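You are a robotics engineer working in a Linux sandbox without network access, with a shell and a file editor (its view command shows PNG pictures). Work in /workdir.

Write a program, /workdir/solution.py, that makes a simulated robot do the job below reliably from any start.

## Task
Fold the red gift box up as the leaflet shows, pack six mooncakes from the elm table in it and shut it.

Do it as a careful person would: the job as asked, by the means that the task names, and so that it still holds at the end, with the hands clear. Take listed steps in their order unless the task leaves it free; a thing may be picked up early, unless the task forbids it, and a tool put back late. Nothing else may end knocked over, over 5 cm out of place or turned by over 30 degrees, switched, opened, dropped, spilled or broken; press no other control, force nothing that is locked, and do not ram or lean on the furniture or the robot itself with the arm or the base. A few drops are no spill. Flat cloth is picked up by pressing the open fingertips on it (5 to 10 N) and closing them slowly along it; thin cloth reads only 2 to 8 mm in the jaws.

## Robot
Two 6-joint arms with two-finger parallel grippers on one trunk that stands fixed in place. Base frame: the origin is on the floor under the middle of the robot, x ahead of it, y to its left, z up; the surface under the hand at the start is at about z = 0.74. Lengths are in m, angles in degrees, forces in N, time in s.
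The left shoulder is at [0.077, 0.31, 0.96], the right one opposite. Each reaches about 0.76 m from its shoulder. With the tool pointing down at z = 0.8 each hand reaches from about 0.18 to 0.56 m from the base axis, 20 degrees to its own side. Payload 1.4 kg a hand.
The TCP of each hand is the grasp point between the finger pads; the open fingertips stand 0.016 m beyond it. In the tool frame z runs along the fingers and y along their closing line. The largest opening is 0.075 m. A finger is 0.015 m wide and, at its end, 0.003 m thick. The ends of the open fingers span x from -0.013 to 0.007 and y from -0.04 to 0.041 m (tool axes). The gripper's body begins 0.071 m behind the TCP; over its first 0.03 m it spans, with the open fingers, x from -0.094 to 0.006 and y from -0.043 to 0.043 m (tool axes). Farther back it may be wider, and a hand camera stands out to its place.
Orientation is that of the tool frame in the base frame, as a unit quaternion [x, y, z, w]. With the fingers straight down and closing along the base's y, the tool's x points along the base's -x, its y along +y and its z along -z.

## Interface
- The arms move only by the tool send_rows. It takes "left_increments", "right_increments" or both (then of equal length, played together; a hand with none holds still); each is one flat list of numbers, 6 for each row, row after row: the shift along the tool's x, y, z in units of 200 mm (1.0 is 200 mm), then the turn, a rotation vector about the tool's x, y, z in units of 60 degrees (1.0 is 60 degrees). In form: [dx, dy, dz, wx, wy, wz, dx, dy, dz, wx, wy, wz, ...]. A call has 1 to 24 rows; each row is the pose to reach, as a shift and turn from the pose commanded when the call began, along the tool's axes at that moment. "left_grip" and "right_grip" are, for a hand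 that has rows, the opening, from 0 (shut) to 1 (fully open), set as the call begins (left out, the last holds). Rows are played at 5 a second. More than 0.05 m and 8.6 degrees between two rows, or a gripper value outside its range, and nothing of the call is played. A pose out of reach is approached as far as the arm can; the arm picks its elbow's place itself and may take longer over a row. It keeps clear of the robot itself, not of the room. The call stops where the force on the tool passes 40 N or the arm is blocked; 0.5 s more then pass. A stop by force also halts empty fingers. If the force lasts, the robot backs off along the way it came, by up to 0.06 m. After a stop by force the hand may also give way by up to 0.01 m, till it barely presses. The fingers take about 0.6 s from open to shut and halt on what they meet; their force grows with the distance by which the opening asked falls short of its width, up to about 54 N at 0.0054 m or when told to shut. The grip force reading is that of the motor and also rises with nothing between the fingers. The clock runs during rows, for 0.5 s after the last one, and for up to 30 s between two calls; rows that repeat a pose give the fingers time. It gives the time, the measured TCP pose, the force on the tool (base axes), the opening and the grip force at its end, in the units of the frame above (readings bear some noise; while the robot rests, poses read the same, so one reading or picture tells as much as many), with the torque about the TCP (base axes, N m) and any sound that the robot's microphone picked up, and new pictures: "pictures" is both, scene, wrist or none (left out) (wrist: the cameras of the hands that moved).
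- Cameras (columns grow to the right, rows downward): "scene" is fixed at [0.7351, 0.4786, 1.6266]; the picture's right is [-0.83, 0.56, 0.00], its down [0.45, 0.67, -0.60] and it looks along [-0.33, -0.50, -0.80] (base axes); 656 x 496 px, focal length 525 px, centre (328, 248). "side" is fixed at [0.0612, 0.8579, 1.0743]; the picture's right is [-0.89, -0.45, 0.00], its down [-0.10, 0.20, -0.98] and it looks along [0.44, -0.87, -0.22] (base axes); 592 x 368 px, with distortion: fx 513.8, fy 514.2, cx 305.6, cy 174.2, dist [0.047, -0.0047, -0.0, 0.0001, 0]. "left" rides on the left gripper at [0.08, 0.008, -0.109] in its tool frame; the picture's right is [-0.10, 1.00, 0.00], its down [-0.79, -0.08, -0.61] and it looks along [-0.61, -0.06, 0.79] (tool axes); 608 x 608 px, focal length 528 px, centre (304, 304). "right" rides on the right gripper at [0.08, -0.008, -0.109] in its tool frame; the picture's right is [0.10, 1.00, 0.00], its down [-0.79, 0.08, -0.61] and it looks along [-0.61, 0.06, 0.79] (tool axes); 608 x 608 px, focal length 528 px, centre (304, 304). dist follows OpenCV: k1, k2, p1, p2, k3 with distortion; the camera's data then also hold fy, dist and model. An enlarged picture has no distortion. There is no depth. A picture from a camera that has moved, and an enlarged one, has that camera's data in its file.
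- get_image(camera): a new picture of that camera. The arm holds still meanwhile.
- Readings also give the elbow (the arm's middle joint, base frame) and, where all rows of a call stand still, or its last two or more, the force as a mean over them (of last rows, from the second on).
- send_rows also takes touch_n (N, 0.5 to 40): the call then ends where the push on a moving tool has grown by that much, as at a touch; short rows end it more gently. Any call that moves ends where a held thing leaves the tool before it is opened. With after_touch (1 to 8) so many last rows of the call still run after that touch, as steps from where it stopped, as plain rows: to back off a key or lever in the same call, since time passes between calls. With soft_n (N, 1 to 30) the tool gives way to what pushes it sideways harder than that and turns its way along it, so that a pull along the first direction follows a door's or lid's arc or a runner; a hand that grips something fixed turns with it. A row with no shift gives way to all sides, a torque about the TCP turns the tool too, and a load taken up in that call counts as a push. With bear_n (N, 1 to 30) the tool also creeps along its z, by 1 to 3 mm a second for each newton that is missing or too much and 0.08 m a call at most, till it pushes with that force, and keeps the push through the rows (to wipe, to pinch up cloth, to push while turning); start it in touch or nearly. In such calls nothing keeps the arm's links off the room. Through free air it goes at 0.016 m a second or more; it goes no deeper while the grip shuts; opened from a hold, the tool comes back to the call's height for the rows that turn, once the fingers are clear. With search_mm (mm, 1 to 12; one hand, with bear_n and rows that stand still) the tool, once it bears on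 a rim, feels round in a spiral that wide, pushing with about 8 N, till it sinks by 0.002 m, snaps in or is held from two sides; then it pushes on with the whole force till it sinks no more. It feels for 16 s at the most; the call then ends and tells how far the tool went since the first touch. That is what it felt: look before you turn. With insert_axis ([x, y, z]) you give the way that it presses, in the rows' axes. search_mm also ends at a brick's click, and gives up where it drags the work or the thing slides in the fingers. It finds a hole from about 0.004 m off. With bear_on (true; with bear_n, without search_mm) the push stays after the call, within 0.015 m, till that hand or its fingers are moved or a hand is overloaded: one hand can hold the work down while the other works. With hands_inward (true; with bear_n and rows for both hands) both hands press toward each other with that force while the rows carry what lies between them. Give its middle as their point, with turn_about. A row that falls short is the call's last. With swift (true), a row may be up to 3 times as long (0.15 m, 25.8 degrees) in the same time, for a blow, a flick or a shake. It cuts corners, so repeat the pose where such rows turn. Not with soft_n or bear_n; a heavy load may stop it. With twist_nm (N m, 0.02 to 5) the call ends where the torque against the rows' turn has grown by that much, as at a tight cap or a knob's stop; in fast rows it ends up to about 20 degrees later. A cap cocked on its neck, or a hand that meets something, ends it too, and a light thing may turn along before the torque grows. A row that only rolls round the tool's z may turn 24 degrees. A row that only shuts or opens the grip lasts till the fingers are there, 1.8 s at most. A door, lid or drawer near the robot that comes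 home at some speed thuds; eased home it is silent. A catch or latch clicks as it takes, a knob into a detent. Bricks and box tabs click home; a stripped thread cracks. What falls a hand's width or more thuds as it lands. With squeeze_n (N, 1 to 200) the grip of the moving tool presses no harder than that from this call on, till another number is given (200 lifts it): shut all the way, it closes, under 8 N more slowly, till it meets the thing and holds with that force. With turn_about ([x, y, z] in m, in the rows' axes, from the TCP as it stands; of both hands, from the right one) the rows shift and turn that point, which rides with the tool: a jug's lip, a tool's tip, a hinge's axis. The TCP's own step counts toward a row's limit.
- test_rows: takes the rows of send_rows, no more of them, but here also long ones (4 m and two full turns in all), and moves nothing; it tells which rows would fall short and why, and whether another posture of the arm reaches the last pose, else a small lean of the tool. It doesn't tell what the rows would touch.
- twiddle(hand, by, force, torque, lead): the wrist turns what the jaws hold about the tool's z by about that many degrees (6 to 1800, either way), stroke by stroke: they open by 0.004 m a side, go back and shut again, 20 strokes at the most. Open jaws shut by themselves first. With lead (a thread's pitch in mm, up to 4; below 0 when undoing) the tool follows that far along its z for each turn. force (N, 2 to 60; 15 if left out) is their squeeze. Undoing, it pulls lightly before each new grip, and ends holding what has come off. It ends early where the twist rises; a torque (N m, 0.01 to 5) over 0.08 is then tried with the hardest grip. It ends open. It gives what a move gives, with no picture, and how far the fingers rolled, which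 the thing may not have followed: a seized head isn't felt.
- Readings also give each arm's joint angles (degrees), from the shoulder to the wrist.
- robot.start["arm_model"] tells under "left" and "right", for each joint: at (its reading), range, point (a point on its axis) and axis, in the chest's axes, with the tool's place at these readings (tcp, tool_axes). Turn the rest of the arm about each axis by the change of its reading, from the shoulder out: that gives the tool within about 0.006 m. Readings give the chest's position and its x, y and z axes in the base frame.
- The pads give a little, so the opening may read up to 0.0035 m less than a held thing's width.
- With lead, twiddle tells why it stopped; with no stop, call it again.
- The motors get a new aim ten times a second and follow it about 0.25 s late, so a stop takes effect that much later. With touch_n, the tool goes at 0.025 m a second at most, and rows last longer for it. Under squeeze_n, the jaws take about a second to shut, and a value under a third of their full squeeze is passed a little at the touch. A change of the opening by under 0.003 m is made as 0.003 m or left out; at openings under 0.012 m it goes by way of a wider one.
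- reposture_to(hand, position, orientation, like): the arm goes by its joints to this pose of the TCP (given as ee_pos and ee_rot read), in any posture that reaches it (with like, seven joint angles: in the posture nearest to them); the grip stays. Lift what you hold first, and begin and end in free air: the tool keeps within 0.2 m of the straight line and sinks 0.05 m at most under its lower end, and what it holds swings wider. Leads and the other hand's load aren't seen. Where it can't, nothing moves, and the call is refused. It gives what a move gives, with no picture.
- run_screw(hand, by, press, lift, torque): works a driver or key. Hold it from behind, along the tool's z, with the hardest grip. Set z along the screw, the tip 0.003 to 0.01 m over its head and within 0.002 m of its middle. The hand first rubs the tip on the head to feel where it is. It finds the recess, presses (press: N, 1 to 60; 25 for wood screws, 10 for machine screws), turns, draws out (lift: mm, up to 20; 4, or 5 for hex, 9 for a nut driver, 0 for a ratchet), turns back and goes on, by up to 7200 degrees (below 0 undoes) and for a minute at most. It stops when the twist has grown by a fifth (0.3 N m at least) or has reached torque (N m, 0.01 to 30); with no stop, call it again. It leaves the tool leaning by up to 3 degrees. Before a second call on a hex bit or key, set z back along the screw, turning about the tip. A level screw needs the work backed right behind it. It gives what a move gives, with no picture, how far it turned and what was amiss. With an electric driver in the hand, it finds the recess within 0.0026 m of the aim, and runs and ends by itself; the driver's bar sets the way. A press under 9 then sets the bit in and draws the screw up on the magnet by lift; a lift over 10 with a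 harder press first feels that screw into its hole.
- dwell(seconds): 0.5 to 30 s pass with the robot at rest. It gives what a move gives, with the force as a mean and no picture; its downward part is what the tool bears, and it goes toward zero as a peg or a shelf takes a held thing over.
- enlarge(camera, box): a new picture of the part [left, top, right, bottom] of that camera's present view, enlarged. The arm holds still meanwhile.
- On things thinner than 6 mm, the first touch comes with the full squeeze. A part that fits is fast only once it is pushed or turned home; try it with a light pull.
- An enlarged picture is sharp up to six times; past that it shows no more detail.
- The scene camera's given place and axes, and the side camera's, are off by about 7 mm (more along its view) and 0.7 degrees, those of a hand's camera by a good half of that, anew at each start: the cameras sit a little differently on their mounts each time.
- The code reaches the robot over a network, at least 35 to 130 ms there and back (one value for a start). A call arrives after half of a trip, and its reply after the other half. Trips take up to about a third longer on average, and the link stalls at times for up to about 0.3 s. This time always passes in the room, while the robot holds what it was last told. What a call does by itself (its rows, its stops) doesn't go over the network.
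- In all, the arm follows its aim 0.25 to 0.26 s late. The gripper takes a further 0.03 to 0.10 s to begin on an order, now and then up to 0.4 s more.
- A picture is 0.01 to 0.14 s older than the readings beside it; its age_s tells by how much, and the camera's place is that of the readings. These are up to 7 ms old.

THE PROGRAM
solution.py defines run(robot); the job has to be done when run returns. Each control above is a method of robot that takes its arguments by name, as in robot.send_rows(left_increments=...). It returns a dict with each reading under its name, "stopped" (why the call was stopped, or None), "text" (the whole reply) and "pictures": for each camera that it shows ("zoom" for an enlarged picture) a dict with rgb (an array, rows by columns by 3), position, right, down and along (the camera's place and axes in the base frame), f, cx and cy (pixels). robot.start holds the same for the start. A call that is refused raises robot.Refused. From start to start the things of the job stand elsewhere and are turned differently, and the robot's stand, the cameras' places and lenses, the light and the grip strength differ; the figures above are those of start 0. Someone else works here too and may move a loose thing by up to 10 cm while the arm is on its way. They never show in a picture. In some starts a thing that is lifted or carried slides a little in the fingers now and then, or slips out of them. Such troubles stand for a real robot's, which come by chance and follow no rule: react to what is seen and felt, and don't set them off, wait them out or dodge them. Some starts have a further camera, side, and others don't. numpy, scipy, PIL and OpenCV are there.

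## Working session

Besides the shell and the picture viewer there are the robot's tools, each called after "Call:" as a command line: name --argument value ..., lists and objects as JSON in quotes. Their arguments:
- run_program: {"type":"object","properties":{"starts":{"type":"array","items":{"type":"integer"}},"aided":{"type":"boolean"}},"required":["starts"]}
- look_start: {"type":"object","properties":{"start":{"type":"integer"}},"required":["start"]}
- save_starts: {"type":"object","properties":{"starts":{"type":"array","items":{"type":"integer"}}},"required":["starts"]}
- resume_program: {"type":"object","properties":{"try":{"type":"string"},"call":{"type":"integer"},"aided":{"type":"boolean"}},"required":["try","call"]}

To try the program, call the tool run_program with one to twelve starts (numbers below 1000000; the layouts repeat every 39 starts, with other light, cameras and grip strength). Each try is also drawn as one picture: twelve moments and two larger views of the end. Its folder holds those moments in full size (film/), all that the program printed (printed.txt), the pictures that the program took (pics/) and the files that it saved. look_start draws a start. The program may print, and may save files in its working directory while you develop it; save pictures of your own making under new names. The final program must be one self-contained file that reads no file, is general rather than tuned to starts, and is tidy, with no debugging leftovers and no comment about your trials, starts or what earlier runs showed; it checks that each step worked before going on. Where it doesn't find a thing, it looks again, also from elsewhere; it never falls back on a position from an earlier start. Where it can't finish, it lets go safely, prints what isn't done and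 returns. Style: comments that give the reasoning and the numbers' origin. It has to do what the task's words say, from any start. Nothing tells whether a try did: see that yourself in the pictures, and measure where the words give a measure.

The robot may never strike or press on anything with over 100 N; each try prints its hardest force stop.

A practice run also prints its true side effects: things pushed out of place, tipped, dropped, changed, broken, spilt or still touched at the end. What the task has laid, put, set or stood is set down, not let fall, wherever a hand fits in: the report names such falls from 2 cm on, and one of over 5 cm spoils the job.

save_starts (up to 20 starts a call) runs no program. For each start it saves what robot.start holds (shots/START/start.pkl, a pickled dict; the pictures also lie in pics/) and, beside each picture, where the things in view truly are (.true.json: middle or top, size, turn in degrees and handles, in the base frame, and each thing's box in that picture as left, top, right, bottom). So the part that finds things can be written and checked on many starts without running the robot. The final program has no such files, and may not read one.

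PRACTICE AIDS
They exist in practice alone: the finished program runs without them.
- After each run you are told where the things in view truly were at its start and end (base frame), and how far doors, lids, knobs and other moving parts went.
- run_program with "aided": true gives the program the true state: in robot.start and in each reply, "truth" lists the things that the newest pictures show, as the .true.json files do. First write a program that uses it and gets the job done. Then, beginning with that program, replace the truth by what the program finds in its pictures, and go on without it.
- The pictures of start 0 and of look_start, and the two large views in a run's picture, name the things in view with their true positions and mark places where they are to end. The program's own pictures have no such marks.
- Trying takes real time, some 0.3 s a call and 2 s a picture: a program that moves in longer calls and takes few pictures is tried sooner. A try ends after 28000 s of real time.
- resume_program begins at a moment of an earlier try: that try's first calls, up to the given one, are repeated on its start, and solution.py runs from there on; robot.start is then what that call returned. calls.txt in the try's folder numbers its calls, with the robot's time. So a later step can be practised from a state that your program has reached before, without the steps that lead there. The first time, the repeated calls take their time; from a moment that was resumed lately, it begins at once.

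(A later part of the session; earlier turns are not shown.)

```bash
cd /workdir; cat dev/rig0.py dev/rig2.py dev/dog.py dev/y.sh dev/last.sh dev/mock0.py
```

```text
import pickle,re
class H:
    pass
class Rig:
    def __init__(self,robot,saved=None):
        self.robot=robot; self.log=[]; self.n=0
        s=robot.start
        self.h={}
        if saved:
            saved=pickle.loads(saved); self.__dict__.update({k:v for k,v in saved.items() if k!='h'})
            b=Belief(); b.__dict__=self.b; self.b=b
            for k,d in list(self.cams.items()): v=View.__new__(View); v.__dict__=d; self.cams[k]=v
        else:
            self.model=s['arm_model']; self.chest=pose(np.array(s['chest axes']).T,s['chest position'])
        for side in SIDES:
            h=H(); h.side=side; h.chain=Chain(self.model[side],self.chest); self.h[side]=h
        self.take(s)
        for side in SIDES:
            self.h[side].cmd=saved['h'][side] if saved else self.h[side].read.copy()
        self.out=open('out.txt','w')
    def say(self,*a):
        print(self.n,*[np.round(x,4).tolist() if isinstance(x,(np.ndarray,float,np.floating)) else x for x in a],file=self.out,flush=True)
    def checkpoint(self,name):
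        d={k:v for k,v in self.__dict__.items() if k not in('robot','log','h','out','last')}
        d['h']={s:self.h[s].cmd for s in SIDES}
        d['b']=d['b'].__dict__; d['cams']={k:v.__dict__ for k,v in d['cams'].items()}; pickle.dump(d,open('cp_%s.pkl'%name,'wb')); self.say('checkpoint',name,'call',self.n)
    def take(self,r):
        self.last=r
        for side,h in self.h.items():
            if side+'_ee_pos' in r:
                h.read=pose(Rotation.from_quat(r[side+'_ee_rot']).as_matrix(),r[side+'_ee_pos'])
                h.q=np.array(r[side+'_joint angles'])[h.chain.used]
                h.force=np.array(r.get(side+'_mean force',r[side+'_ft_force'])); h.width=r[side+'_width']; h.torque=np.array(r[side+'_wrist_torque'])
    def call(self,name,**kw):
        r=getattr(self.robot,name)(**kw); self.n+=1
        self.take(r)
        if r.get('stopped'): self.say('STOPPED',r['stopped'])
        for k in r:
            if 'sound' in k or 'heard' in k: self.say(k,r[k])
        self.log.append(dict(B=getattr(self,'B',None),rest=dict(getattr(self,'rest',{})),now=dict(getattr(self,'now',{})),n=self.n,name=name,kw=kw,r={k:v for k,v in r.items() if k!='pictures'},cmd={s:h.cmd.copy() for s,h in self.h.items()},read={s:h.read.copy() for s,h in self.h.items()},q={s:h.q.copy() for s,h in self.h.items()}))
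        return r
    def dump(self):
        pickle.dump(self.log,open('log.pkl','wb'))
    def line(self,A,B,step=0.03,deg=7.0):
        d,a=gap(A,B); n=max(1,int(np.ceil(max(d/step,a/deg))))
        return [blend(A,B,(k+1)/n) for k in range(n)]
    def play(self,paths,grips=None,pictures='none',**kw):
        n=max(len(p) for p in paths.values())
        paths={s:list(p)+[p[-1]]*(n-len(p)) for s,p in paths.items()}
        for k in range(0,n,24):
            args=dict(kw); 
            for s,p in paths.items():
                h=self.h[s]; back=inverse(h.cmd); rows=[]
                for T in p[k:k+24]:
                    D=back@T; rows+=list(D[:3,3]/0.2)+list(rotvec(D[:3,:3])/np.radians(60))
                args[s+'_increments']=[float(v) for v in rows]
                h.cmd=p[k:k+24][-1].copy()
                if grips and s in grips and k==0: args[s+'_grip']=grips[s]
            if k+24>=n and pictures!='none': args['pictures']=pictures
            r=self.call('send_rows',**args)
            for key in [key for key in r if 'out of reach' in key]:
                m=re.search(r'take that pose.*short by ([0-9.]+) m and ([0-9.]+) deg',r[key])
                if m and float(m[1])<0.005 and float(m[2])<5: self.say('benign',r.pop(key))
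            if r['stopped'] or any('out of reach' in k for k in r):
                for s in paths: self.h[s].cmd=self.h[s].read.copy()
                break
        return r
    def go(self,side,*targets,step=0.03,deg=7.0,grip=None,hold=0,**kw):
        path=[];A=self.h[side].cmd
        for T in targets:
            m=self.h[side].chain.margin(T)
            if m<0: self.say('UNREACHABLE',side,T[:3,3],m)
            path+=self.line(A,T,step,deg);A=T
        return self.play({side:path+[A]*hold},None if grip is None else {side:grip},**kw)
    def radial(self,side,p,tilt=0,roll=0,lean=0):
        c=self.h[side].chain
        u=np.array(p,float)-c.point[0];u[2]=0;u=unit(u)
        R=turn(u,lean)@aim(u*np.sin(np.radians(tilt))-Z*np.cos(np.radians(tilt)),-u)@turn(Z,roll)
        return pose(R,p)
def truth_box(r):
    for t in r['truth']:
        if t['name']=='red gift box': return pose(turn(Z,t['yaw']),[t['centre'][0],t['centre'][1],0.74])
def angles(r):
    return {t['name'][13:]:t['now'] for t in r.get('truth',[]) if 'now' in t}


class Short(Exception):
    pass


class Key:
    """A pose of the fingertips in the box frame, and what holds there."""

    def __init__(self, T, width=0.0, force=(0, 0, 0), at=(0, 0, 0), folds=None, touch=(), floor=np.eye(4)):
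        self.T, self.width, self.folds, self.touch, self.floor = T, width, folds or {}, touch, floor
        self.force, self.at = np.array(force, float), np.array(at, float)

    def but(self, shift=(0, 0, 0), back=0.0, **changes):
        other = copy.copy(self)
        other.T = pose(None, shift) @ self.T @ pose(None, -back * Z)
        other.__dict__.update(changes)
        return other


def heading(azimuth, tilt=90):
    a, t = np.radians([azimuth, tilt])
    return np.array([np.cos(a) * np.sin(t), np.sin(a) * np.sin(t), -np.cos(t)])


def on_panel(name, along, out, up=0.0):
    """A point of the flat blank by its place along a crease, out from it and over the card's middle."""
    _, point, axis, _ = PANELS[name]
    return point + along * axis + out * np.cross(Z, axis) + up * Z


def grasp(name, along, out, slant, flip):
    """The fingers on a flat panel's faces, pointing at its crease and slanted along it."""
    axis = PANELS[name][2]
    z = turn(Z, slant) @ np.cross(axis, Z)
    return pose(np.column_stack([np.cross(flip * Z, z), flip * Z, z]), on_panel(name, along, out))


class Cell(Rig):
    def view(self,cam,r=None):
        r=r or self.last; v=View(r['pictures'][cam]); v.hand=None
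        if cam in SIDES:
            h=self.h[cam]; v.hand=h; v.q=h.chain.joints(h.read); v.mount=inverse(h.read)@v.T; v.width=h.width
        return v

    def take(self,r):
        Rig.take(self,r)
        if not hasattr(self,'now'): self.now={}
        self.now.update(true_folds(r))

    def truly(self, side, T, sign=1):
        """From the tool pose that is read to the true one, or back."""
        h = self.h[side]
        q = h.chain.joints(T)
        return None if q is None else h.chain.forward(q + sign * self.b.joint_errors(h, q))

    def at(self, side):
        return inverse(self.B) @ self.truly(side, self.h[side].read) @ TIP

    def angles_for(self, side, key, exact=True):
        """True and commanded joint angles for a key: the soft joints give its force by their lag."""
        h = self.h[side]
        W = self.B @ key.T
        q = h.chain.joints(W @ inverse(TIP))
        if q is None:
            return None, None
        command = q - self.b.joint_errors(h, q) if exact else q
        if np.any(key.force):
            p, a = h.chain.lines(q)
            torques = np.cross(a, apply(W, key.at) - p) @ self.B[:3, :3] @ key.force
            command = command + np.degrees(torques / STIFFNESS)
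        return q, command

    def balls(self, side, q, width):
        chain = self.h[side].chain
        return np.vstack([hand_balls(chain.forward(q) @ TIP, width), arm_balls(chain, q)])

    def body(self, side):
        h = self.h[side]
        return np.vstack([coarse(self.balls(side, h.chain.joints(T), h.width)) for T in (h.read, h.cmd)])

    def placed(self, folds):
        key = tuple(round({**self.rest, **folds}.get(name, 0)) for name in CREASES)
        if key not in self.cache:
            self.cache[key] = np.array(list(fold(dict(zip(CREASES, key))).values()))
        return self.cache[key]

    def room(self, side, keys, enough=-9.0, explain=False):
        """The smallest margin along these keys, 1 where all is ample, and the balls that they sweep."""
        chain, worst, swept, why = self.h[side].chain, 9.0, [], None
        for key in keys:
            q, command = self.angles_for(side, key, False)
            if q is None:
                return (-9.0, 'reach') if explain else (-9.0, None)
            both = np.array([q, command])
            spare = np.minimum(both - chain.range[:, 0], chain.range[:, 1] - both).min(0)
            margins = {'joints': ((spare - [3, 3, 12, 3, 8, 3]) / [12, 12, 25, 12, 12, 12]).min()}
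            margins['lag'] = (20.5 - abs(command - q).max()) / 4
            if min(margins.values()) > enough:
                balls = self.balls(side, q, key.width)
                aimed = self.balls(side, command, key.width) if np.any(key.force) else balls
                swept += [coarse(balls), coarse(aimed)]
                local = np.column_stack([apply(inverse(self.B), balls[:, :3]), balls[:, 3]])[:-8]
                # The fingers' ends are meant to touch; farther back an error of angle counts for more.
                back = np.linalg.norm(local[:, :3] - key.T[:3, 3], axis=1) - key.width / 2
                need = np.interp(back, [0.01, 0.1], [0.002, 0.012])
                rest = np.ones(len(local), bool)
                rest[:12] = rest[36:48] = False
                margins['trunk'] = (from_trunk(aimed[:-8]) - 0.006) / 0.02
                margins['table'] = ((local[:, 2] - local[:, 3]) / need)[rest].min()
                if len(self.things):
                    margins['things'] = between(balls[:-6], self.things) / 0.02
                spaces = from_panels(key.floor @ self.placed(key.folds), local) / need
                for name, d in zip(NAMES, spaces):
                    margins[name] = d[2 * len(FINGER):].min() if name in key.touch else d[rest].min() if key.touch else d.min()
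            if min(margins.values()) < worst:
                worst = min(margins.values()); why = min(margins, key=margins.get), keys.index(key)
            if worst < enough:
                break
        if explain: return round(worst,2), why
        return worst, np.vstack(swept) if swept else None

    def rank(self, make, grid, sides=SIDES, top=12, must=True):
        """The roomiest ways to do a step, of all that the grid of its parameters spans."""
        found, enough = [], -1.5
        for side, *values in itertools.product(sides, *grid):
            keys = make(*values)
            worst, swept = self.room(side, keys, enough)
            if worst > enough:
                found.append((min(worst, 1) + 0.1 * min(worst, 2), side, values, keys, swept))
                if len(found) > top:
                    found = sorted(found, key=lambda f: -f[0])[:top]
                    enough = max(enough, min(found[-1][0] / 1.1, 0.99))
        if not found and must: self.say('NOTHING'); raise Short()
        return sorted(found, key=lambda f: -f[0])

    def check(self,r):
        bad=[v for k,v in r.items() if 'out of reach' in k]
        if bad: self.say('SHORT',bad); self.call('get_image',camera='scene'); raise Short()

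    def joint_path(self, side, ends, step=0.03, turn_step=7.0, joint_step=20, start=None):
        """Rows through commanded joint angles."""
        h = self.h[side]
        path, q = [], h.chain.joints(h.cmd) if start is None else start
        for end in ends:
            probe = [h.chain.forward(q + (end - q) * u) for u in np.linspace(0, 1, 7)]
            d, a = np.max([gap(A, B) for A, B in zip(probe, probe[1:])], 0) * 6
            count = max(1, int(np.ceil(max(d / step, a / turn_step, abs(end - q).max() / joint_step))))
            path += [h.chain.forward(q + (end - q) * (k + 1) / count) for k in range(count)]
            q = end
        return path

    def do(self, side, *keys, step=0.02, turn_step=6.0, joint_step=20, grip=None, hold=0, tag=None, **options):
        ends = [self.angles_for(side, key)[1] for key in keys]
        if any(e is None for e in ends): self.say('UNREACHABLE',tag); raise Short()
        for _ in range(4):
            path = self.joint_path(side, ends, step, turn_step, joint_step)
            r = self.play({side: path + path[-1:] * int(hold)}, None if grip is None else {side: min(grip / JAWS, 1)}, **options)
            if len(ends) > 1 or 'left the tool' not in (r['stopped'] or ''): break
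        self.check(r)
        if tag is not None: self.report(side, keys[-1], tag)
        return r

    def report(self, side, key, tag):
        r=self.last; tb=truth_box(r) if 'truth' in r else None
        o=[tag,side[0],'err',((self.at(side)-key.T)[:3,3]*1000).round().astype(int),'F',est_force(self,side).round().astype(int),'w',round(self.h[side].width*1000),round(r.get(side+'_grasp_force',0))]
        if tb is not None: o+=['box',((inverse(self.B)@tb)[:2,3]*1000).round().astype(int),round(angle_about(self.B[:3,0],tb[:3,0],Z))]+[(round(t['centre'][2]*1000-741),t['tilt']) for t in r['truth'] if t['name']=='red gift box']
        self.say(*o,short(angles(r)))

    def travel(self, side, key, grip=None, **options):
        """To a key through free air: straight by the joints where that is clear, else over the top."""
        h = self.h[side]
        here, other = self.at(side), self.body(SIDES[side == "left"])
        width = max(h.width, key.width)
        best = None
        for height, aside in itertools.product((0, 0.08, 0.13, 0.19, 0.25), (0, 0.12)):
            stops = [Key(T, width).but((0, 0, max(height - T[2, 3], 0))) for T in (here, key.T)]
            if aside:
                middle = (self.B @ stops[0].T)[:3, 3] / 2 + (self.B @ stops[1].T)[:3, 3] / 2
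                stops.insert(1, Key(inverse(self.B) @ self.radial(side, [min(middle[0], 0.4), 0.3 * np.sign(h.chain.point[0, 1]), max(middle[2], 0.88)]), width))
            ends = [self.angles_for(side, k)[1] for k in stops + [key]]
            stops, ends = [k for k, e in zip(stops, ends) if e is not None], [e for e in ends if e is not None]
            path = self.joint_path(side, ends, 0.02, 12)
            probes = [Key(inverse(self.B) @ self.truly(side, T) @ TIP, width) for T in path[1:-2]] or [key]
            worst, swept = self.room(side, probes)
            score = min(worst, between(swept, other) / 0.06, 0.8) - height - aside if swept is not None else -9
            if best is None or score > best[0]:
                best = score, stops, height, aside
            if score > 0.79 - height - aside:
                break
        if best[0] < 0: self.say('TIGHT TRAVEL',side,best[0],best[2:])
        return self.do(side, *best[1], key, step=0.04, turn_step=7.5, grip=key.width if grip is None else grip, **options)

    def park(self, side):
        sign = np.sign(self.h[side].chain.point[0, 1])
        self.travel(side, Key(inverse(self.B) @ self.radial(side, [0.3, 0.36 * sign, 0.93]), self.h[side].width))

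    def sync(self, *cams):
        for cam in cams or ('scene',):
            r = self.call('get_image', camera=cam)
            if truth_box(r) is not None: self.B = truth_box(r)
        self.rest.update(self.now); self.say('sync',self.B[:2,3],round(np.degrees(np.arctan2(self.B[1,0],self.B[0,0]))),' '.join('%s=%d'%(ABBR[k],round(v)) for k,v in self.rest.items() if abs(v)>0.5))

    def zoom(self,p=(0,0,0),half=0.16,cam='scene'):
        v=self.cams[cam]; w=apply(self.B,np.array(p)/1000); c=v.project(w); s=half*v.f/np.linalg.norm(w-v.T[:3,3])
        return self.call('enlarge',camera=cam,box=[float(x) for x in (max(c[0]-s*1.3,0),max(c[1]-s,0),min(c[0]+s*1.3,2*v.centre[0]),min(c[1]+s,2*v.centre[1]))])

    calibrate=Rig2.calibrate; fresh=Rig2.fresh; keepcams=Rig2.keepcams

TRUE={'front wall':'front','wall top':'rim','inner wall':'inner','back wall':'back','lid':'lid','lid flap':'flap'}
for n_,s_ in (('right',1),('left',-1)): TRUE.update({n_+' side':('side',s_),n_+' front ear':('front ear',s_),n_+' back ear':('back ear',s_),n_+' lid wing':('wing',s_)})
ABBR={v:(''.join(w[0] for w in k.split()) if ' ' in k else k) for k,v in TRUE.items()}
def true_folds(r): return {TRUE[k]:v for k,v in angles(r).items()}
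def run(robot):
    g=Cell(robot,SAVED); g.cache={}
    if SAVED is None: g.keepcams(); g.calibrate()
    if not hasattr(g,'rest'): g.rest={}
    if not hasattr(g,'things'): g.things=np.zeros((0,4))
    if SAVED is None:
        g.things=np.array([[*t['centre'],0.027] for t in robot.start['truth'] if t['name']=='mooncake']); g.checkpoint('cal')
    import time; t0=time.time()
    try: work(g)
    except Short: pass
    finally: g.say('real',round(time.time()-t0),'cpu',round(time.process_time())); g.cache={}; g.checkpoint('end'); g.dump()
import threading as _th, time as _tm, os as _os, sys as _sys, faulthandler as _fh
def _dog(limit):
    t0=_tm.time()
    while True:
        _tm.sleep(5)
        if _tm.time()-t0>limit or _tm.process_time()>max(120,limit/6):
            with open('dog.txt','w') as f: _fh.dump_traceback(f)
            _os._exit(1)
_th.Thread(target=_dog,args=(LIMIT,),daemon=True).start()
#!/bin/bash
# y.sh experiment.py runNumber call
cd /workdir
python3 - "$2" "$3" <<'P'
import sys,glob,pickle,re
d=glob.glob('runs/%03d_*'%int(sys.argv[1]))[0]; n=int(sys.argv[2])
cps=glob.glob(d+'/cp_*.pkl')
if cps: cp=pickle.load(open(cps[0],'rb'))
else: cp=pickle.loads(eval(re.search(r'^SAVED= ?(.*)$',open(d+'/solution.py').read(),re.M).group(1)))
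e=[e for e in pickle.load(open(d+'/log.pkl','rb')) if e['n']==n][0]
cp['h']=e['cmd']; cp['n']=n
cp.update({k:e[k] for k in('B','rest','now') if k in e})
pickle.dump(cp,open('/tmp/cp.pkl','wb')); print(d)
P
dev/x.sh "$1" /tmp/cp.pkl
#!/bin/bash
# show out.txt of the newest run and a montage of its pictures matching pattern $1
cd /workdir; d=$(ls -d runs/* | sort -V | tail -1); echo $d; cat $d/out.txt | sed 's/np.float64//g' | cut -c1-220; tail -5 $d/printed.txt
rm -f view/a.png; f=$(ls $d/pics/*.png | grep -v /000_ | grep -E "${1:-.}")
[ -n "$f" ] && python3 dev/mont.py view/a.png ${2:-4} ${3:-480} $f
import pickle,sys,os,time
src=open('/workdir/solution.py').read(); os.makedirs('/tmp/mock',exist_ok=True); os.chdir('/tmp/mock'); exec(src)
import json
class M:
    def __init__(s,n):
        s.start=pickle.load(open('/workdir/shots/%d/start.pkl'%n,'rb')); s.start['truth']=json.load(open('/workdir/shots/%d/pics/000_scene.true.json'%n))['things']; s.n=0
    def __getattr__(s,k):
        def f(**kw):
            s.n+=1; p=dict(s.start['pictures']); p['zoom']=p['scene']
            return {'stopped':None,'pictures':p}
        return f
for n in map(int,sys.argv[1:]):
    m=M(n); t=time.time(); run(m); print(n,m.n,time.time()-t)
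```

```bash
cd /workdir; cat dev/sk.py
```

```text
LENGTH = {"side": 0.041, "inner": 0.0401, "flap": 0.0325, "wing": 0.033}
FLAT = np.eye(4)


def kind(name):
    return name if isinstance(name, str) else name[0]


def tipped(s, tilt, pivot):
    """The floor's motion that raises side s, about a line on the table under the other side."""
    return about([-s * pivot, 0, 0], turn(-s * Y, tilt))


class Bite:
    """A way for the jaws to take a panel: where along its crease, how slanted, and which way round."""

    def __init__(self, name, along, slant, flip):
        self.name, self.along, self.slant, self.flip = name, along, slant, flip
        self.axis, self.length = PANELS[name][2], LENGTH.get(kind(name))
        self.touch = tuple(lineage(name)[:2]) + ("floor",)[:len(lineage(name)) == 1]

    def motion(self, folds, floor):
        return floor @ fold(folds)[self.name]

    def held(self, folds, out, floor=FLAT, width=0.004, force=0 * Z):
        T = self.motion(folds, floor) @ grasp(self.name, self.along, out, self.slant, self.flip)
        return Key(T, width, force, folds=folds, touch=self.touch, floor=floor)

    def under(self, folds, slope, width, depth, floor=FLAT, force=0 * Z, slant=1, skew=0):
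        """The outer finger against the free edge, the fingers' plane at a slope to the table."""
        edge = apply(self.motion(folds, floor), on_panel(self.name, self.along, self.length, -CARD / 2))
        R = turn(self.axis, slope) @ turn(np.cross(Z, self.axis), skew * np.sign(self.slant))
        axes = R @ grasp(self.name, 0, 0, slant * self.slant, self.flip)[:3, :3]
        # A slanted finger stands on a corner of its end.
        depth = depth - 0.004 * abs(np.sin(np.radians(slant * self.slant)))
        tip = edge - depth * R @ np.cross(Z, self.axis)
        return Key(pose(axes, tip + R @ Z * width / 2), width, force, -self.flip * Y * width / 2, folds, self.touch, floor)

    def lift(self, shape, lean, push, load=(0, 0)):
        """Land beside the free edge, lift it, and let it slide in between the fingers."""
        def edge(share):
            return apply(self.motion(*shape(share)), on_panel(self.name, self.along, self.length))

        clear = 0.024 / edge(0.2)[2] * 0.2
        keys = []
        for share, width, depth, slant, skew in ((0, 70, 0, 0, -6), (0.8 * clear, 60, 0, 0, -6), (clear, 60, 0, 1, -6),
                                                 (clear + 0.06, 45, 0, 1, 5), (0.6, 30, 0, 1, 2), (1, 19, 0, 1, 0), (1, 19, 24, 1, 0)):
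            folds, floor = shape(share)
            rise = (edge(share + 0.01) - edge(share))
            force = push * unit(np.cross(self.axis, rise)) + np.interp(share, [0, 0.4, 1], [0, *load]) * unit(rise)
            keys.append(self.under(folds, 83 - (lean - 7) * share ** 2, width * MM, depth * MM, floor, force, slant, skew))
        beside = keys[0].but(0.012 * np.cross(Z, self.axis), force=-6 * Z)
        return [beside.but(0.045 * Z, force=0 * Z), beside, keys[0].but(force=keys[0].force - 4 * Z)] + keys[1:]


def near_shape(tilt):
    return lambda share: ({}, tipped(1, share * tilt, 0.1375))


def far_shape(tilt):
    return lambda share: ({NEAR: OVER - tilt * (1 - share)}, tipped(-1, share * tilt, 0.0964))


def front_shape(share):
    soft = min(share / 0.45, 1)
    return {"front": 58 * share, "rim": 9 * soft, "inner": 7 * soft}, FLAT


def lid_shape(share):
    return {"back": 26 * share, "lid": 17 * share, "flap": 3 * share}, FLAT


def from_above(name, depth, lean, flip):
    """A bite on an ear or a wing from the end of its crease that is uppermost once it stands."""
    axis = PANELS[name][2]
    sign, top = (name[1] * axis[0], 0.0176) if "ear" in name[0] else (axis[1], 0.054)
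    return Bite(name, sign * (top - depth), -sign * (90 - lean), flip)


def pressing(g, side, point, tilt, swing, roll, force, states=(({}, FLAT),)):
    """A shut hand bearing on the flat card or the table, leaning back toward its own shoulder."""
    out = point - apply(inverse(g.B), g.h[side].chain.point[0])
    azimuth = np.degrees(np.arctan2(out[1], out[0])) + swing
    R = aim(heading(azimuth, tilt), -heading(azimuth + roll))
    T = pose(R, point + 0.004 * Z * np.hypot(*R[2, :2]))
    return [Key(T, 0, force, folds=folds, touch=("floor", ("side", 1), ("side", -1)), floor=floor) for folds, floor in states]


def land(g, side, key, tag=None):
    free = key.but(force=0 * Z)
    g.do(side, free.but((0, 0, 0.005)), free.but((0, 0, -0.008)), key, step=0.012, joint_step=3, tag=tag)


SLANTS = [0, -20, 20, -35, 35, -50, 50]
ALONGS = [-0.045, 0, 0.045]
NEAR, FAR = ("side", 1), ("side", -1)
OVER = 147
EAR = 148


def other(side):
    return SIDES[side == "left"]


def pair(first, second):
    """The roomiest two of two rankings that leave room between the arms as well."""
    best = None
    for a, b in itertools.product(first, second):
        if a[1] != b[1] and (best is None or min(a[0], b[0]) > best[0]):
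            score = min(a[0], b[0], between(a[4], b[4]) / 0.1)
            if best is None or score > best[0]:
                best = score, a, b
    return best or (-9, None, None)


def take_edge(g, side, keys):
    g.travel(side, keys[0])
    land(g, side, keys[1], 'landed')
    g.do(side, keys[2], step=0.008, joint_step=3, tag='touch')
    for key in keys[3:]:
        g.do(side, key, grip=key.width, step=0.012, turn_step=4, joint_step=5, tag='lift')
    g.do(side, key.but(force=key.force / 2), grip=0, squeeze_n=200, hold=3, tag='pinch')


def let_go(g, side, key, width=0.03):
    g.do(side, key, grip=width, hold=2)
    g.do(side, key.but(back=0.05), step=0.03)


def arc(bite, start, end, out, folds={}, force=-4 * Z):
    count = int(np.ceil(abs(end - start) / 20))
    return [bite.held({**folds, bite.name: a}, out, force=force) for a in np.linspace(start, end, count + 1)[1:]]


def wait(g, seconds, side=None, key=None):
    g.call('dwell', seconds=seconds)


def straddle(bite, folds, width, pinned, force):
    """Both fingertips level with the card, the inner one bearing on the parent panel near the crease."""
    key = bite.held({**folds, bite.name: 90}, 0.0)
    stand = 0.005 * abs(np.sin(np.radians(bite.slant))) + CARD / 2
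    out = np.cross(Z, bite.axis)
    return key.but(out * (width / 2 - pinned) + stand * Z, width=width, force=force, at=bite.flip * Y * width / 2,
                   folds=folds)


def near_side(g):
    def near(tl, *how):
        b = Bite(NEAR, *how)
        k = b.lift(near_shape(tl[0]), tl[1], 4)
        return [b.held({NEAR: OVER}, 0.022, force=-4 * Z), k[2], k[-2], k[4], b.held({NEAR: 20, FAR: 48}, 0.022, tipped(1, 48, 0.0964))]

    def helper(y, *v):
        return (pressing(g, second, np.array([-0.145, y, 0]), *v, 2 * X - 9 * Z, [({}, FLAT), ({}, tipped(1, 30, 0.1375))]))

    def presser(y, *v):
        return pressing(g, second, np.array([-0.102, y, CARD]), *v, -16 * Z, [({FAR: 48}, tipped(1, 48, 0.0964))])

    best = None
    for side in SIDES:
        second = other(side)
        lifts = g.rank(near, [[(30, 30), (38, 22)], [0, -0.03, 0.03], [-30, 30], [1, -1]], [side], must=False)
        if not lifts or lifts[0][0] < 0.2: continue
        stops = g.rank(helper, [[0, -0.03, 0.03], [5, 20, 35], [-60, -35, 0, 35, 60], [0, -90, 90]], [second], top=50, must=False)
        presses = g.rank(presser, [[0.02, 0.05], [5, 20, 35], [-60, -35, 0, 35, 60], [0, -90, 90]], [second], top=50, must=False)
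        for lift in lifts[:4]:
            a, b = pair([lift], [s for s in stops if abs(s[2][0] - (-lift[2][1])) < 0.031]), pair([lift], presses)
            if best is None or min(a[0], b[0]) > best[0]:
                best = min(a[0], b[0]), lift, a[2], b[2]
    score, lift, stop, press = best
    g.say(score, lift[:3], stop[:3], press[:3])
    side, second, stop, press = lift[1], stop[1], stop[3][0], press[3][0]
    (tilt, lean), bite = lift[2][0], Bite(NEAR, *lift[2][1:])
    g.travel(second, stop.but(0.05 * Z, force=0 * Z, touch=()))
    land(g, second, stop, 'stop')
    take_edge(g, side, bite.lift(near_shape(tilt), lean, 4))
    free = press.but(force=0 * Z)
    g.do(second, stop.but(force=0 * Z), stop.but(0.05 * Z, force=0 * Z), free.but(0.06 * Z), tag='hop')
    g.do(second, free.but(0.03 * Z), free, press, step=0.012, joint_step=3, tag='press')
    g.do(side, bite.held({NEAR: 20, FAR: 48}, 0.022, tipped(1, 48, 0.0964)), tag='raised')
    wait(g, 5)
    g.do(second, free, free.but(0.07 * Z), tag='off')
    g.park(second)
    g.do(side, bite.held({NEAR: 50}, 0.022, tipped(1, 20, 0.0964)), bite.held({NEAR: 80}, 0.022, tipped(1, 6, 0.0964)), tag='lowered')
    g.do(side, *arc(bite, 80, OVER, 0.022), step=0.008, tag='over', pictures='both')
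    wait(g, 10)
    key = bite.held({NEAR: 90}, 0.022)
    g.do(side, key, tag='back')
    let_go(g, side, key)
    g.park(side)


def far_side(g):
    def far(*how):
        b = Bite(FAR, *how)
        return [straddle(b, {}, 0.066, 0.012, -8 * Z), b.held({FAR: OVER}, 0.017, force=-4 * Z), b.held({FAR: 90}, 0.017), b.held({FAR: 90}, 0.06, width=0.03)]
    found = g.rank(far, [ALONGS, SLANTS, [1, -1]])
    g.say([(round(f[0], 2), f[1], f[2]) for f in found[:4]], g.room(found[0][1], found[0][3], explain=True))
    _, side, how, keys, _ = found[0]
    bite = Bite(FAR, *how)
    g.travel(side, keys[0].but(0.05 * Z, force=0 * Z))
    land(g, side, keys[0], 'pinned')
    g.do(side, straddle(bite, {}, 0.04, 0.008, -8 * Z), grip=0.04, hold=1, tag='half')
    g.do(side, straddle(bite, {}, 0.02, 0.006, -8 * Z), grip=0.02, hold=2, tag='up')
    g.do(side, straddle(bite, {}, 0.02, 0.006, -10 * Z).but(0.004 * X), hold=1, tag='reseat')
    g.do(side, straddle(bite, {}, 0.008, 0.003, -8 * Z), grip=0.008, hold=2, tag='up')
    key = bite.held({FAR: 90}, 0.016)
    g.do(side, key, tag='raised')
    g.do(side, key, grip=0, hold=2, tag='pinch')
    g.do(side, *arc(bite, 90, OVER, 0.017), tag='over', pictures='both')
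    wait(g, 10)
    key = bite.held({FAR: 88}, 0.019)
    g.do(side, key, tag='back')
    let_go(g, side, key)
    g.park(side)


def leaning(g, side, point, tilt, swing, roll):
    out = point - apply(inverse(g.B), g.h[side].chain.point[0])
    azimuth = np.degrees(np.arctan2(out[1], out[0])) + swing
    return aim(heading(azimuth, tilt), -heading(azimuth + roll))


def holds(g, side, points, force=16):
    """Ways to bear on the flat card with both open fingertips."""
    def make(point, tilt, swing, roll):
        R = leaning(g, side, np.array([*point, 0]), tilt, swing, roll)
        key = Key(pose(R, [*point, CARD + 0.004 * np.hypot(*R[2, :2])]), 0.06, -force * Z, touch=("floor", "lid", "back", "front", "rim", "inner", "flap"))
        return [key, key.but(0.05 * Z, force=0 * Z)]
    return g.rank(make, [points, [0, 15, 30], [-60, -30, 0, 30, 60], [0, 180]], [side], top=60)


def ear_keys(g, name, lean, flip, first, out=0.024):
    """Down over the standing ear, round its crease with it, part of the way back, and up."""
    bite = from_above(name, 0.018, lean, flip)
    skew = np.tan(np.radians(first - g.rest.get(name, 0)))

    def at(angle, width=0.004):
        return bite.held({("side", name[1]): 86, name: angle}, out, width=width)

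    start = at(first, 0.028 + 0.03 * abs(skew))
    start = start.but(-flip * start.T[:3, 1] * (out + 0.004) * skew, folds={})
    return [start.but(back=0.045), start, at(first), at(90), at(EAR), at(86), at(86, 0.022), at(86, 0.022).but(back=0.045)]


def ear_ways(g, side, name):
    found = g.rank(functools.partial(ear_keys, g, name), [[0, 12, 24, 36], [1, -1], [g.rest.get(name, 0) + d for d in (0, 18, 34)]], [side], top=24, must=False)
    return sorted([(min(f[0], 1) - f[2][2] / 200 - f[2][0] / 400, *f[1:]) for f in found], key=lambda f: -f[0])


def ears(g, end):
    side = "left" if end == "front ear" else "right"
    second = other(side)
    ways = [ear_ways(g, side, (end, s)) for s in (1, -1)]
    options = holds(g, second, [(0, 0.15), (0, 0.19)] if end == "front ear" else [(0, -0.1), (0, -0.135)])
    best = max(options, key=lambda h: min(pair([h], w)[0] for w in ways))
    g.say(best[:3])
    hold = best[3]
    g.travel(second, hold[1])
    land(g, second, hold[0], 'hold')
    for s, way in zip((1, -1), ways):
        score, _, way = pair([best], way)
        keys = way[3]
        g.say(score, way[:3], g.room(side, keys, explain=True))
        g.travel(side, keys[0])
        g.do(side, keys[1], hold=1)
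        g.do(side, keys[2], grip=0, step=0.006, hold=2, tag='pinch')
        g.do(side, *keys[3:5], step=0.012, turn_step=8, tag='turned')
        wait(g, 8)
        g.do(side, keys[5], turn_step=8)
        g.do(side, keys[6], grip=keys[6].width, hold=2)
        g.do(side, keys[7], tag='off', pictures='wrist')
        g.rest[end, s] = 85
    return side, second, hold


def rehold(g, side, old, new):
    if old is not None:
        g.do(side, old[0].but(force=0 * Z), old[1])
    g.travel(side, new[1])
    land(g, side, new[0], 'hold')
    return new


def front_wall(g, hold):
    def make(lean, *how):
        b = Bite("inner", *how)
        k = b.lift(front_shape, lean, 4.5, (4, 2.5))
        return [k[2], k[-2], k[4]] + [b.held({"front": f, "rim": r, "inner": i}, out, force=-push * Z) for f, r, i, out, push in
                                      ((28, 10, 62, 0.024, 4), (3, 18, 112, 0.024, 6), (25, 3, 72, 0.024, 0), (25, 3, 72, 0.07, 0))]
    found = g.rank(make, [[12, 20], [0, -0.018, 0.018], [-30, 30], [1, -1]], ["left"])
    g.say([(round(f[0], 2), f[1], f[2]) for f in found[:4]], g.room(found[0][1], found[0][3], explain=True))
    _, side, how, keys, _ = found[0]
    second = other(side)
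    bite = Bite("inner", *how[1:])
    early = (found[0][0], side, how, keys, g.room(side, keys[:3])[1])
    score, _, near = pair([early], holds(g, second, [(0, 0.02), (0, 0.04)], 22))
    g.say(score, near[:3])
    hold = rehold(g, second, hold, near[3])
    take_edge(g, side, bite.lift(front_shape, how[0], 4.5, (4, 2.5)))
    g.do(side, keys[3], step=0.012, tag='low')
    g.do(second, hold[0].but(force=0 * Z), hold[1])
    g.park(second)
    g.do(side, keys[4], step=0.012, tag='over')
    wait(g, 9)
    g.do(side, keys[5], tag='eased')
    let_go(g, side, keys[5])


def over_the_roof(g, slant, flip):
    """The outer finger pushes the front wall upright; the inner one rides on the roof and presses it down."""
    R = Bite("front", 0, slant, flip).held({"front": 90}, 0).T[:3, :3]
    stand = 0.004 * abs(np.sin(np.radians(slant)))

    def key(outer, across, force, folds):
        outer, across = np.array([0, *outer]) * MM, np.array([0, *across]) * MM
        T = pose(turn(X, angle_about(Y, across, X)) @ R, outer + across / 2 + stand * Z)
        return Key(T, np.linalg.norm(across), (0, *force), folds=dict(zip(("front", "rim", "inner"), folds)),
                   touch=("inner", "rim", "front"))

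    rest = [g.rest[name] for name in ("front", "rim", "inner")]
    return [key((-162, 65), (24, 33), (0, 0), rest), key((-162, 11), (24, 33), (0, 0), rest),
            key((-140, 11), (24, 33), (0, 0), rest), key((-120, 19), (24, 33), (1, 0), (36, 4, 82)),
            key((-97, 23), (24, 33), (2, 0), (50, 4, 92)), key((-85, 25), (24, 33), (5, 0), (70, 4, 85)),
            key((-76, 26), (24, 33), (6, 0), (90, 4, 72)), key((-76, 25), (27, 20), (3, -3), (90, 10, 88)),
            key((-76, 23), (26, 8), (2, -4), (90, 30, 98)), key((-76, 20), (18, 0), (1, -4), (90, 58, 100)),
            key((-75.4, 17), (9.4, 0), (0, -4), (90, 90, 90))]


def roll(g, hold):
    found = g.rank(functools.partial(over_the_roof, g), [SLANTS[:5], [1, -1]], ["left"])
    g.say([(round(f[0], 2), f[1], f[2]) for f in found[:4]], g.room(found[0][1], found[0][3], explain=True))
    score, way, floor = pair(found, holds(g, "right", [(0, 0.03), (0, 0.05)], 22))
    g.say(score, way[:3], floor[:3])
    _, side, how, keys, _ = way
    g.travel(side, keys[0])
    rehold(g, "right", hold, floor[3])
    g.do(side, keys[1], tag='beside', pictures='wrist')
    for key in keys[2:-1]:
        g.do(side, key, grip=key.width, step=0.006, turn_step=3, tag='roof', pictures='wrist', hold=15 * (key is keys[6]))
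    centre = keys[-1]
    g.do(side, centre, grip=0, squeeze_n=30, hold=4, tag='squeezed', pictures='wrist')
    g.do(side, centre.but(force=-20 * Z), step=0.006, hold=4, tag='pushed', pictures='wrist')
    g.do(side, centre.but(force=0 * Z), step=0.006, tag='eased')
    g.do(side, centre.but(force=0 * Z), grip=0.05, hold=3, tag='open', squeeze_n=200)
    g.do(side, centre.but(back=0.07, force=0 * Z), tag='up', pictures='wrist')


def both(g, keys, step=0.02, hold=0, tag=None, grips={}):
    """Both hands at once, key by key."""
    paths = {side: [] for side in keys}
    q = {side: g.h[side].chain.joints(g.h[side].cmd) for side in keys}
    for stage in zip(*keys.values()):
        ends = {side: g.angles_for(side, key)[1] for side, key in zip(keys, stage)}
        count = max(len(g.joint_path(side, [ends[side]], step, 6.0, 6, q[side])) for side in keys)
        for side in keys:
            paths[side] += [g.h[side].chain.forward(q[side] + (ends[side] - q[side]) * (k + 1) / count) for k in range(count)]
        q = ends
    g.check(g.play({side: path + path[-1:] * hold for side, path in paths.items()}, {s: w / JAWS for s, w in grips.items()}))
    if tag:
        for side in keys: g.report(side, keys[side][-1], tag)


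def drag(g, goal, press=7.0):
    """Slide the card over the table under the fingertips of both hands."""
    motion = inverse(g.B) @ goal

    def moved(key, share, slide=0.0):
        D = blend(np.eye(4), motion, share)
        way = apply(motion, key.T[:3, 3]) - key.T[:3, 3]
        return Key(D @ key.T, key.width, key.force + slide * press * way / max(np.linalg.norm(way), 0.02), touch=key.touch, floor=D)

    def ways(side, points):
        def make(point, tilt, swing, roll):
            R = leaning(g, side, np.array([*point, 0]), tilt, swing, roll)
            key = Key(pose(R, [*point, CARD + 0.004 * np.hypot(*R[2, :2])]), 0.03, -press * Z, touch=("floor", "lid", "back", "front", "rim", "inner", "flap"))
            return [key, moved(key, 1, 0.5), key.but(0.05 * Z, force=0 * Z)]
        return g.rank(make, [points, [0, 15, 30], [-30, 0, 30], [0, 180]], [side], top=10)

    score, *found = pair(ways("left", [(0, -0.095), (0, -0.05)]), ways("right", [(0, 0.2), (0, 0.16)]))
    g.say(score, [f[:3] for f in found])
    for f in found:
        g.travel(f[1], f[3][2])
    keys = {f[1]: f[3][0] for f in found}
    both(g, {side: [k.but(0.005 * Z, force=0 * Z), k.but(-0.004 * Z, force=0 * Z), k] for side, k in keys.items()}, 0.012, tag='down')
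    both(g, {side: [moved(k, u, 0.4) for u in (0.25, 0.5, 0.75, 1)] for side, k in keys.items()}, 0.015, 1, 'dragged')
    both(g, {side: [moved(k, 1), moved(k, 1).but(0.05 * Z, force=0 * Z)] for side, k in keys.items()}, 0.012, tag='up')


def bearing(g, side, point, tilt, swing, force, folds, touch, back=0.01):
    """The sloping edge of the shut fingers laid across a standing edge."""
    R = leaning(g, side, point, tilt, swing, 0)
    at = np.array([-0.006 - 0.74 * back, 0, -back])
    return Key(pose(R, point - R @ at), 0, force, at, folds, touch)
```

```bash
cd /workdir; cat dev/sk2.py
```

```text
def carry(g, side, key, goal, lift=0.003):
    """Slide the box to a pose by the panel that the hand holds."""
    motion = inverse(g.B) @ goal
    keys = [Key(pose(None, lift * Z) @ blend(np.eye(4), motion, u) @ key.T) for u in (0, 0.25, 0.5, 0.75, 1)]
    g.do(side, *keys, step=0.012, turn_step=4, hold=2)
    g.B = goal
    g.do(side, key.but(force=-2 * Z), tag='carried')


def lid_shape(share):
    soft = np.interp(share, [0, 0.6, 1], [0, 1, 0.45])
    return {"back": 50 * share - 12 * soft, "lid": 11 * soft, "flap": 1.5 * soft}, FLAT


def lid_up(g, hold):
    def make(lean, *how):
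        b = Bite("flap", *how)
        k = b.lift(lid_shape, lean, 4, (1.5, 0.5))
        return [k[2], k[-2], k[4], b.held({"back": 60, "lid": 25}, 0.017, force=12 * Z), b.held({"back": 30, "lid": 26}, 0.017), b.held({"back": 30, "lid": 26}, 0.06, width=0.03)]
    found = g.rank(make, [[14, 22], [0, -0.04, 0.04], [-30, 30], [1, -1]], ["right"])
    g.say([(round(f[0], 2), f[1], f[2]) for f in found[:4]], g.room(found[0][1], found[0][3], explain=True))
    score, way, floor = pair(found, holds(g, "left", [(0, 0.02), (0, 0.035)], 26))
    g.say(score, way[:3], floor[:3])
    _, side, how, keys, _ = way
    hold = rehold(g, "left", hold, floor[3])
    take_edge(g, side, Bite("flap", *how[1:]).lift(lid_shape, how[0], 4, (1.5, 0.5)))
    g.do(side, keys[3], tag='upright', pictures='wrist')
    wait(g, 5)
    g.do(side, keys[4], tag='eased')
    let_go(g, side, keys[4])
    return hold


def wing_keys(g, s, slant, flip, first, raised, out=0.018):
    name = ("wing", s)
    sign = PANELS[name][2][1]
    bite = Bite(name, sign * 0.036, -sign * slant, flip)
    lid = {"back": g.rest["back"], "lid": g.rest.get("lid", 0)}

    def at(angle, back=lid["back"], width=0.004):
        return bite.held({**lid, "back": back, name: angle}, out, width=width)

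    flat = at(0).T
    start = at(first, width=0.03 + first * 0.0003)
    start = start.but(flat[:3, 3] - start.T[:3, 3], folds=lid)
    return [start.but(-0.045 * flat[:3, 2]), start, at(first), at(90, raised), at(OVER, raised), at(86),
            at(86, width=0.022), at(86, width=0.022).but(back=0.045)]


def wing(g, s):
    side = "right"
    found = g.rank(functools.partial(wing_keys, g, s), [[25, 45, 55, 65, 80], [1, -1], [0, 25, 50], [g.rest["back"] + d for d in (0, -10, 10)]], [side])
    found = sorted(found, key=lambda f: -(min(f[0], 0.8, between(f[4], g.body("left")) / 0.16) - f[2][2] / 300))
    keys = found[0][3]
    g.say([(round(f[0], 2), f[2], round(between(f[4], g.body("left")), 3)) for f in found[:4]], g.room(side, keys, explain=True))
    g.travel(side, keys[0])
    g.do(side, keys[1], hold=1, tag='round', pictures='wrist')
    g.do(side, keys[2], grip=0, step=0.006, hold=2, tag='pinch', pictures='wrist')
    g.do(side, *keys[3:5], step=0.012, turn_step=7, tag='turned', pictures='wrist')
    wait(g, 10)
    g.do(side, keys[5], turn_step=8, tag='eased')
    g.do(side, keys[6], grip=keys[6].width, hold=2)
    g.do(side, keys[7], tag='off', pictures='wrist')
    g.rest["wing", s] = 85


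def flap(g, over=118):
    side = "right"
    lid = {"back": g.rest["back"], "lid": g.rest["lid"]}
    def make(low, *how):
        b = Bite("flap", *how)
        def at(e, angle, **k): return b.held({"back": e / 2, "lid": e / 2, "flap": angle}, 0.017, **k)
        return [b.held(lid, 0.06, width=0.03), b.held(lid, 0.016, width=0.03), at((low + sum(lid.values())) / 2, 60), at(low, over, force=2 * Y - 2 * Z),
                at(45, 66), at(45, 66, width=0.025).but(back=0.045)]
    found = g.rank(make, [[10, 20, 30], [0, -0.04, 0.04], SLANTS, [1, -1]], [side], top=30)
    found = sorted(found, key=lambda f: -min(f[0], 0.8, between(f[4], g.body("left")) / 0.1) - f[2][0] / 200)
    keys = found[0][3]
    g.say([(round(f[0], 2), f[2], round(between(f[4], g.body("left")), 3)) for f in found[:4]], g.room(side, keys, explain=True))
    g.travel(side, keys[0])
    g.do(side, keys[1], hold=1, tag='round')
    g.do(side, keys[1], grip=0, hold=2, tag='pinch')
    g.do(side, *keys[2:4], step=0.012, tag='turned', pictures='wrist')
    wait(g, 8)
    g.do(side, keys[4], tag='eased')
    let_go(g, side, keys[4], 0.025)


def beak(wall, outer, across, force, slant, flip, folds=None):
    """Distances out from the box's middle and up, in mm."""
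    s = 1 if wall == "back" else -1
    R = Bite(wall, 0, slant, flip).held({wall: 90}, 0).T[:3, :3]
    outer, across = np.array([0, s * outer[0], outer[1]]) * MM, np.array([0, -s * across[0], across[1]]) * MM
    T = pose(turn(X, angle_about(-s * Y, across, X)) @ R, outer + across / 2 + 0.004 * abs(np.sin(np.radians(slant))) * Z)
    return Key(T, np.linalg.norm(across), (0, -s * force[0], force[1]), folds=folds, touch=("inner", "rim", "front", "back", "lid", "flap"))


def outside(name, out, folds, off=0.0):
    """Out and up, in mm, of a point on a panel's outer face."""
    return apply(fold(folds)[name], on_panel(name, 0, out * MM, -CARD / 2 - off * MM))[1:] / MM


def sweep_keys(g, slant, flip):
    def key(point, tilt, force, back, lid):
        across = 2 * np.array([np.cos(np.radians(tilt)), np.sin(np.radians(tilt))])
        return beak("back", point, across, force, slant, flip, {"back": back, "lid": lid})
    def on(back, lid, d, tilt, force=(0, 0), off=1):
        return key(outside("lid", d, {"back": back, "lid": lid}, off), tilt, force, back, lid)
    b, l = g.rest["back"], g.rest["lid"]
    return [on(b, l, 175, 55, off=25), on(b, l, 112, 55, off=22), on(max(b, 30), max(l, 40), 108, 55), on(max(b, 45), 55, 85, 52, (1, 0)),
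            on(58, 52, 40, 50, (3, 0)), key((87, 31), 48, (6, 0), 72, 35), key((76, 28), 45, (7, 0), 90, 30)]


def stand_lid(g, hold):
    found = g.rank(functools.partial(sweep_keys, g), [SLANTS, [1, -1]], ["right"])
    found = sorted(found, key=lambda f: -min(f[0], 0.8, between(f[4], g.body("left")) / 0.1))
    keys = found[0][3]
    g.say([(round(f[0], 2), f[2], round(between(f[4], g.body("left")), 3)) for f in found[:4]], g.room("right", keys, explain=True))
    g.travel("right", keys[0], grip=0)
    g.do("right", keys[1], tag='under')
    for key in keys[2:]:
        both(g, {"right": [key], "left": [hold.but(force=hold.force - 0.7 * key.force)]}, 0.012, tag='push')
    g.call('get_image', camera='scene')
    wait(g, 9)
    both(g, {"right": [key.but(0.03 * Y, force=0 * Z), key.but(0.03 * Y, back=0.08, force=0 * Z)], "left": [hold, hold]}, tag='off')


def pack(g, cakes):
    spots = [np.array([x, y, 0]) * MM for x in (-55, 0, 55) for y in (31, -23)]
    placed = []
    while cakes:
        spot = spots.pop(0)
        best = None
        for n, cake in enumerate(cakes):
            at = apply(inverse(g.B), [cake[0], cake[1], 0.74])
            side = "left" if cake[1] > 0 else "right"
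            def hand(point, tilt, R): return Key(pose(R, point + Z * (0.014 - 0.006 * np.cos(np.radians(tilt))) + R[:, 2] * 0.006), 0.066, touch=("floor",))
            for tilt in (0, 15, 30, 40, 48):
                g.things = np.array([[*c, 0.026] for k, c in enumerate(cakes) if k != n] + placed).reshape(-1, 4)
                def pick(swing, roll):
                    k = hand(at, tilt, leaning(g, side, at, tilt, swing, roll if tilt == 0 else 0))
                    return [k, k.but(0.05 * Z)]
                def put(azimuth):
                    k = hand(spot + CARD * Z, tilt, aim(heading(azimuth, tilt), -heading(azimuth))).but(width=0.054)
                    return [k, k.but(0.06 * Z)]
                a = g.rank(pick, [[0, -25, 25], [0, -50, 50] if tilt == 0 else [0]], [side], top=1, must=False)
                g.things = np.zeros((0, 4))
                b = g.rank(put, [[45, 135, -45, -135]], [side], top=1, must=False)
                if a and b:
                    score = min(a[0][0], b[0][0], 0.6) - tilt / 300 * (1 if spot[0] > -0.01 else -0.3)
                    if best is None or score > best[0]: best = score, n, side, tilt, a[0], b[0]
        score, n, side, tilt, a, b = best
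        g.say('cake', cakes[n], spot, score, side, tilt, a[:3], b[:3])
        cakes.pop(n); g.things = np.array([[*c, 0.026] for c in cakes] + placed).reshape(-1, 4)
        g.travel(side, a[3][1], squeeze_n=200)
        g.do(side, a[3][0], hold=1, tag='round')
        g.do(side, a[3][0], grip=0, squeeze_n=4, hold=6, tag='held', pictures='wrist')
        g.do(side, a[3][1])
        g.travel(side, b[3][1], grip=0, pictures='wrist')
        g.do(side, b[3][0].but(0.003 * Z), step=0.01, hold=1, tag='down')
        g.do(side, b[3][0].but(0.003 * Z), grip=0.056, hold=2, tag='open')
        g.do(side, b[3][1], pictures='wrist')
        g.say([(apply(inverse(g.B), t['centre']) * 1000).round().tolist() for t in g.last['truth'] if t['name'] == 'mooncake'])
        placed.append([*apply(g.B, spot + 0.015 * Z), 0.024])
        g.park(side)
    g.things = np.zeros((0, 4))
    for side in SIDES: g.play({side: [g.h[side].cmd]}, squeeze_n=200)


def shut_lid(g):
    def folds(theta, flap=70): return {"back": 90, "lid": 90 - theta, "flap": flap}

    def pusher(*how):
        def tip(theta, d, tilt, force, off=0):
            across = 2 * np.array([np.cos(np.radians(tilt)), np.sin(np.radians(tilt))])
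            return beak("back", outside("lid", d, folds(theta), off), across, force, *how, folds(theta))
        def wall(out, up, force): return beak("back", (out, up), (1.4, 1.4), force, *how, folds(25))
        return sweep_keys(g, *how) + [tip(100, 60, 50, (0, 0), 25), tip(90, 110, 50, (0, 0), 8), tip(62, 80, 45, (4, -3)), tip(44, 78, 42, (2.5, -2.5)), tip(33, 74, 40, (1.5, -2.5)),
             tip(26, 40, 42, (0, 0), 25), wall(96, 60, (0, 0)), wall(90, 26, (0, 0)), wall(76, 26, (1, 0)), wall(76, 26, (7, 0)), wall(76, 26, (3, 0)), wall(100, 30, (0, 0)), wall(120, 90, (0, 0))]

    def tucker(*how):
        def key(theta, flap, force, wider=(0, 0)):
            L, U = outside("flap", 21, folds(theta, flap)) + wider, outside("lid", 116, folds(theta))
            return beak("front", (-L[0], L[1]), U - L, force, *how, folds(theta, flap))
        seat = beak("front", (77, 28), (15, 12), (0, -10), *how)
        return [seat.but((0, -0.012, 0.04), force=0 * Z), seat, key(26, 72, (0, 0), (-20, -4)).but(0.045 * Z), key(26, 72, (0, -2), (-20, -4)), key(26, 72, (0, -2)),
                key(24, 108, (7, -2)), key(15, 108, (7, -3)), key(10, 108, (7, -5)),
                key(9, 90, (0, -3), (-16, 3)), key(0, 90, (0, -14), (-16, 6))]

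    a, b = g.rank(tucker, [[0, 20], [1, -1]], ["left"])[0], g.rank(pusher, [[0, 20], [1, -1]], ["right"])[0]
    L, R = a[3], b[3]
    g.say(a[:3], b[:3], g.room('left', L, explain=True), g.room('right', R, explain=True),
          [round(between(g.room('left', [l])[1], g.room('right', [r])[1]), 3) for l, r in ((L[1], R[11]), (L[2], R[11]), (L[3], R[11]), (L[5], R[16]))])
    g.travel("left", L[0])
    g.do("left", L[1].but(-0.004 * Y, force=0 * Z), L[1], step=0.01, tag='seat')
    g.travel("right", R[0], grip=0)
    g.do("right", R[1], tag='under')
    for i, key in enumerate(R[2:12], 2):
        both(g, {"right": [key], "left": [L[1].but(force=L[1].force - key.force * Y)]}, 0.012, tag='push %d' % i)
        if i in (6, 11): wait(g, 4)
    g.do("left", L[1].but(force=0 * Z), L[0].but(-0.015 * Y), L[2].but(-0.04 * Y), L[2], grip=L[2].width, tag='ready', pictures='both')
    g.do("left", L[3], step=0.01, tag='vee', pictures='both')
    g.do("right", *R[12:16], tag='brace', pictures='both')
    g.do("left", L[4], grip=L[4].width, hold=1, tag='fit', pictures='both')
    for l, r in zip(L[5:9], [R[16], R[16], R[16], R[15]]):
        both(g, {"right": [r], "left": [l]}, 0.008, 1, grips={"left": l.width}, tag='tuck')
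        g.call('get_image', camera='left')
    g.do("right", *R[18:20], tag='off')
    g.do("left", L[9], grip=L[9].width, step=0.008, tag='home', pictures='both')
    g.park("right")
    wait(g, 8)
    g.do("left", L[9].but(force=0 * Z), L[9].but(0.07 * Z, force=0 * Z), step=0.01, tag='off', pictures='both')
    g.park("left")
```

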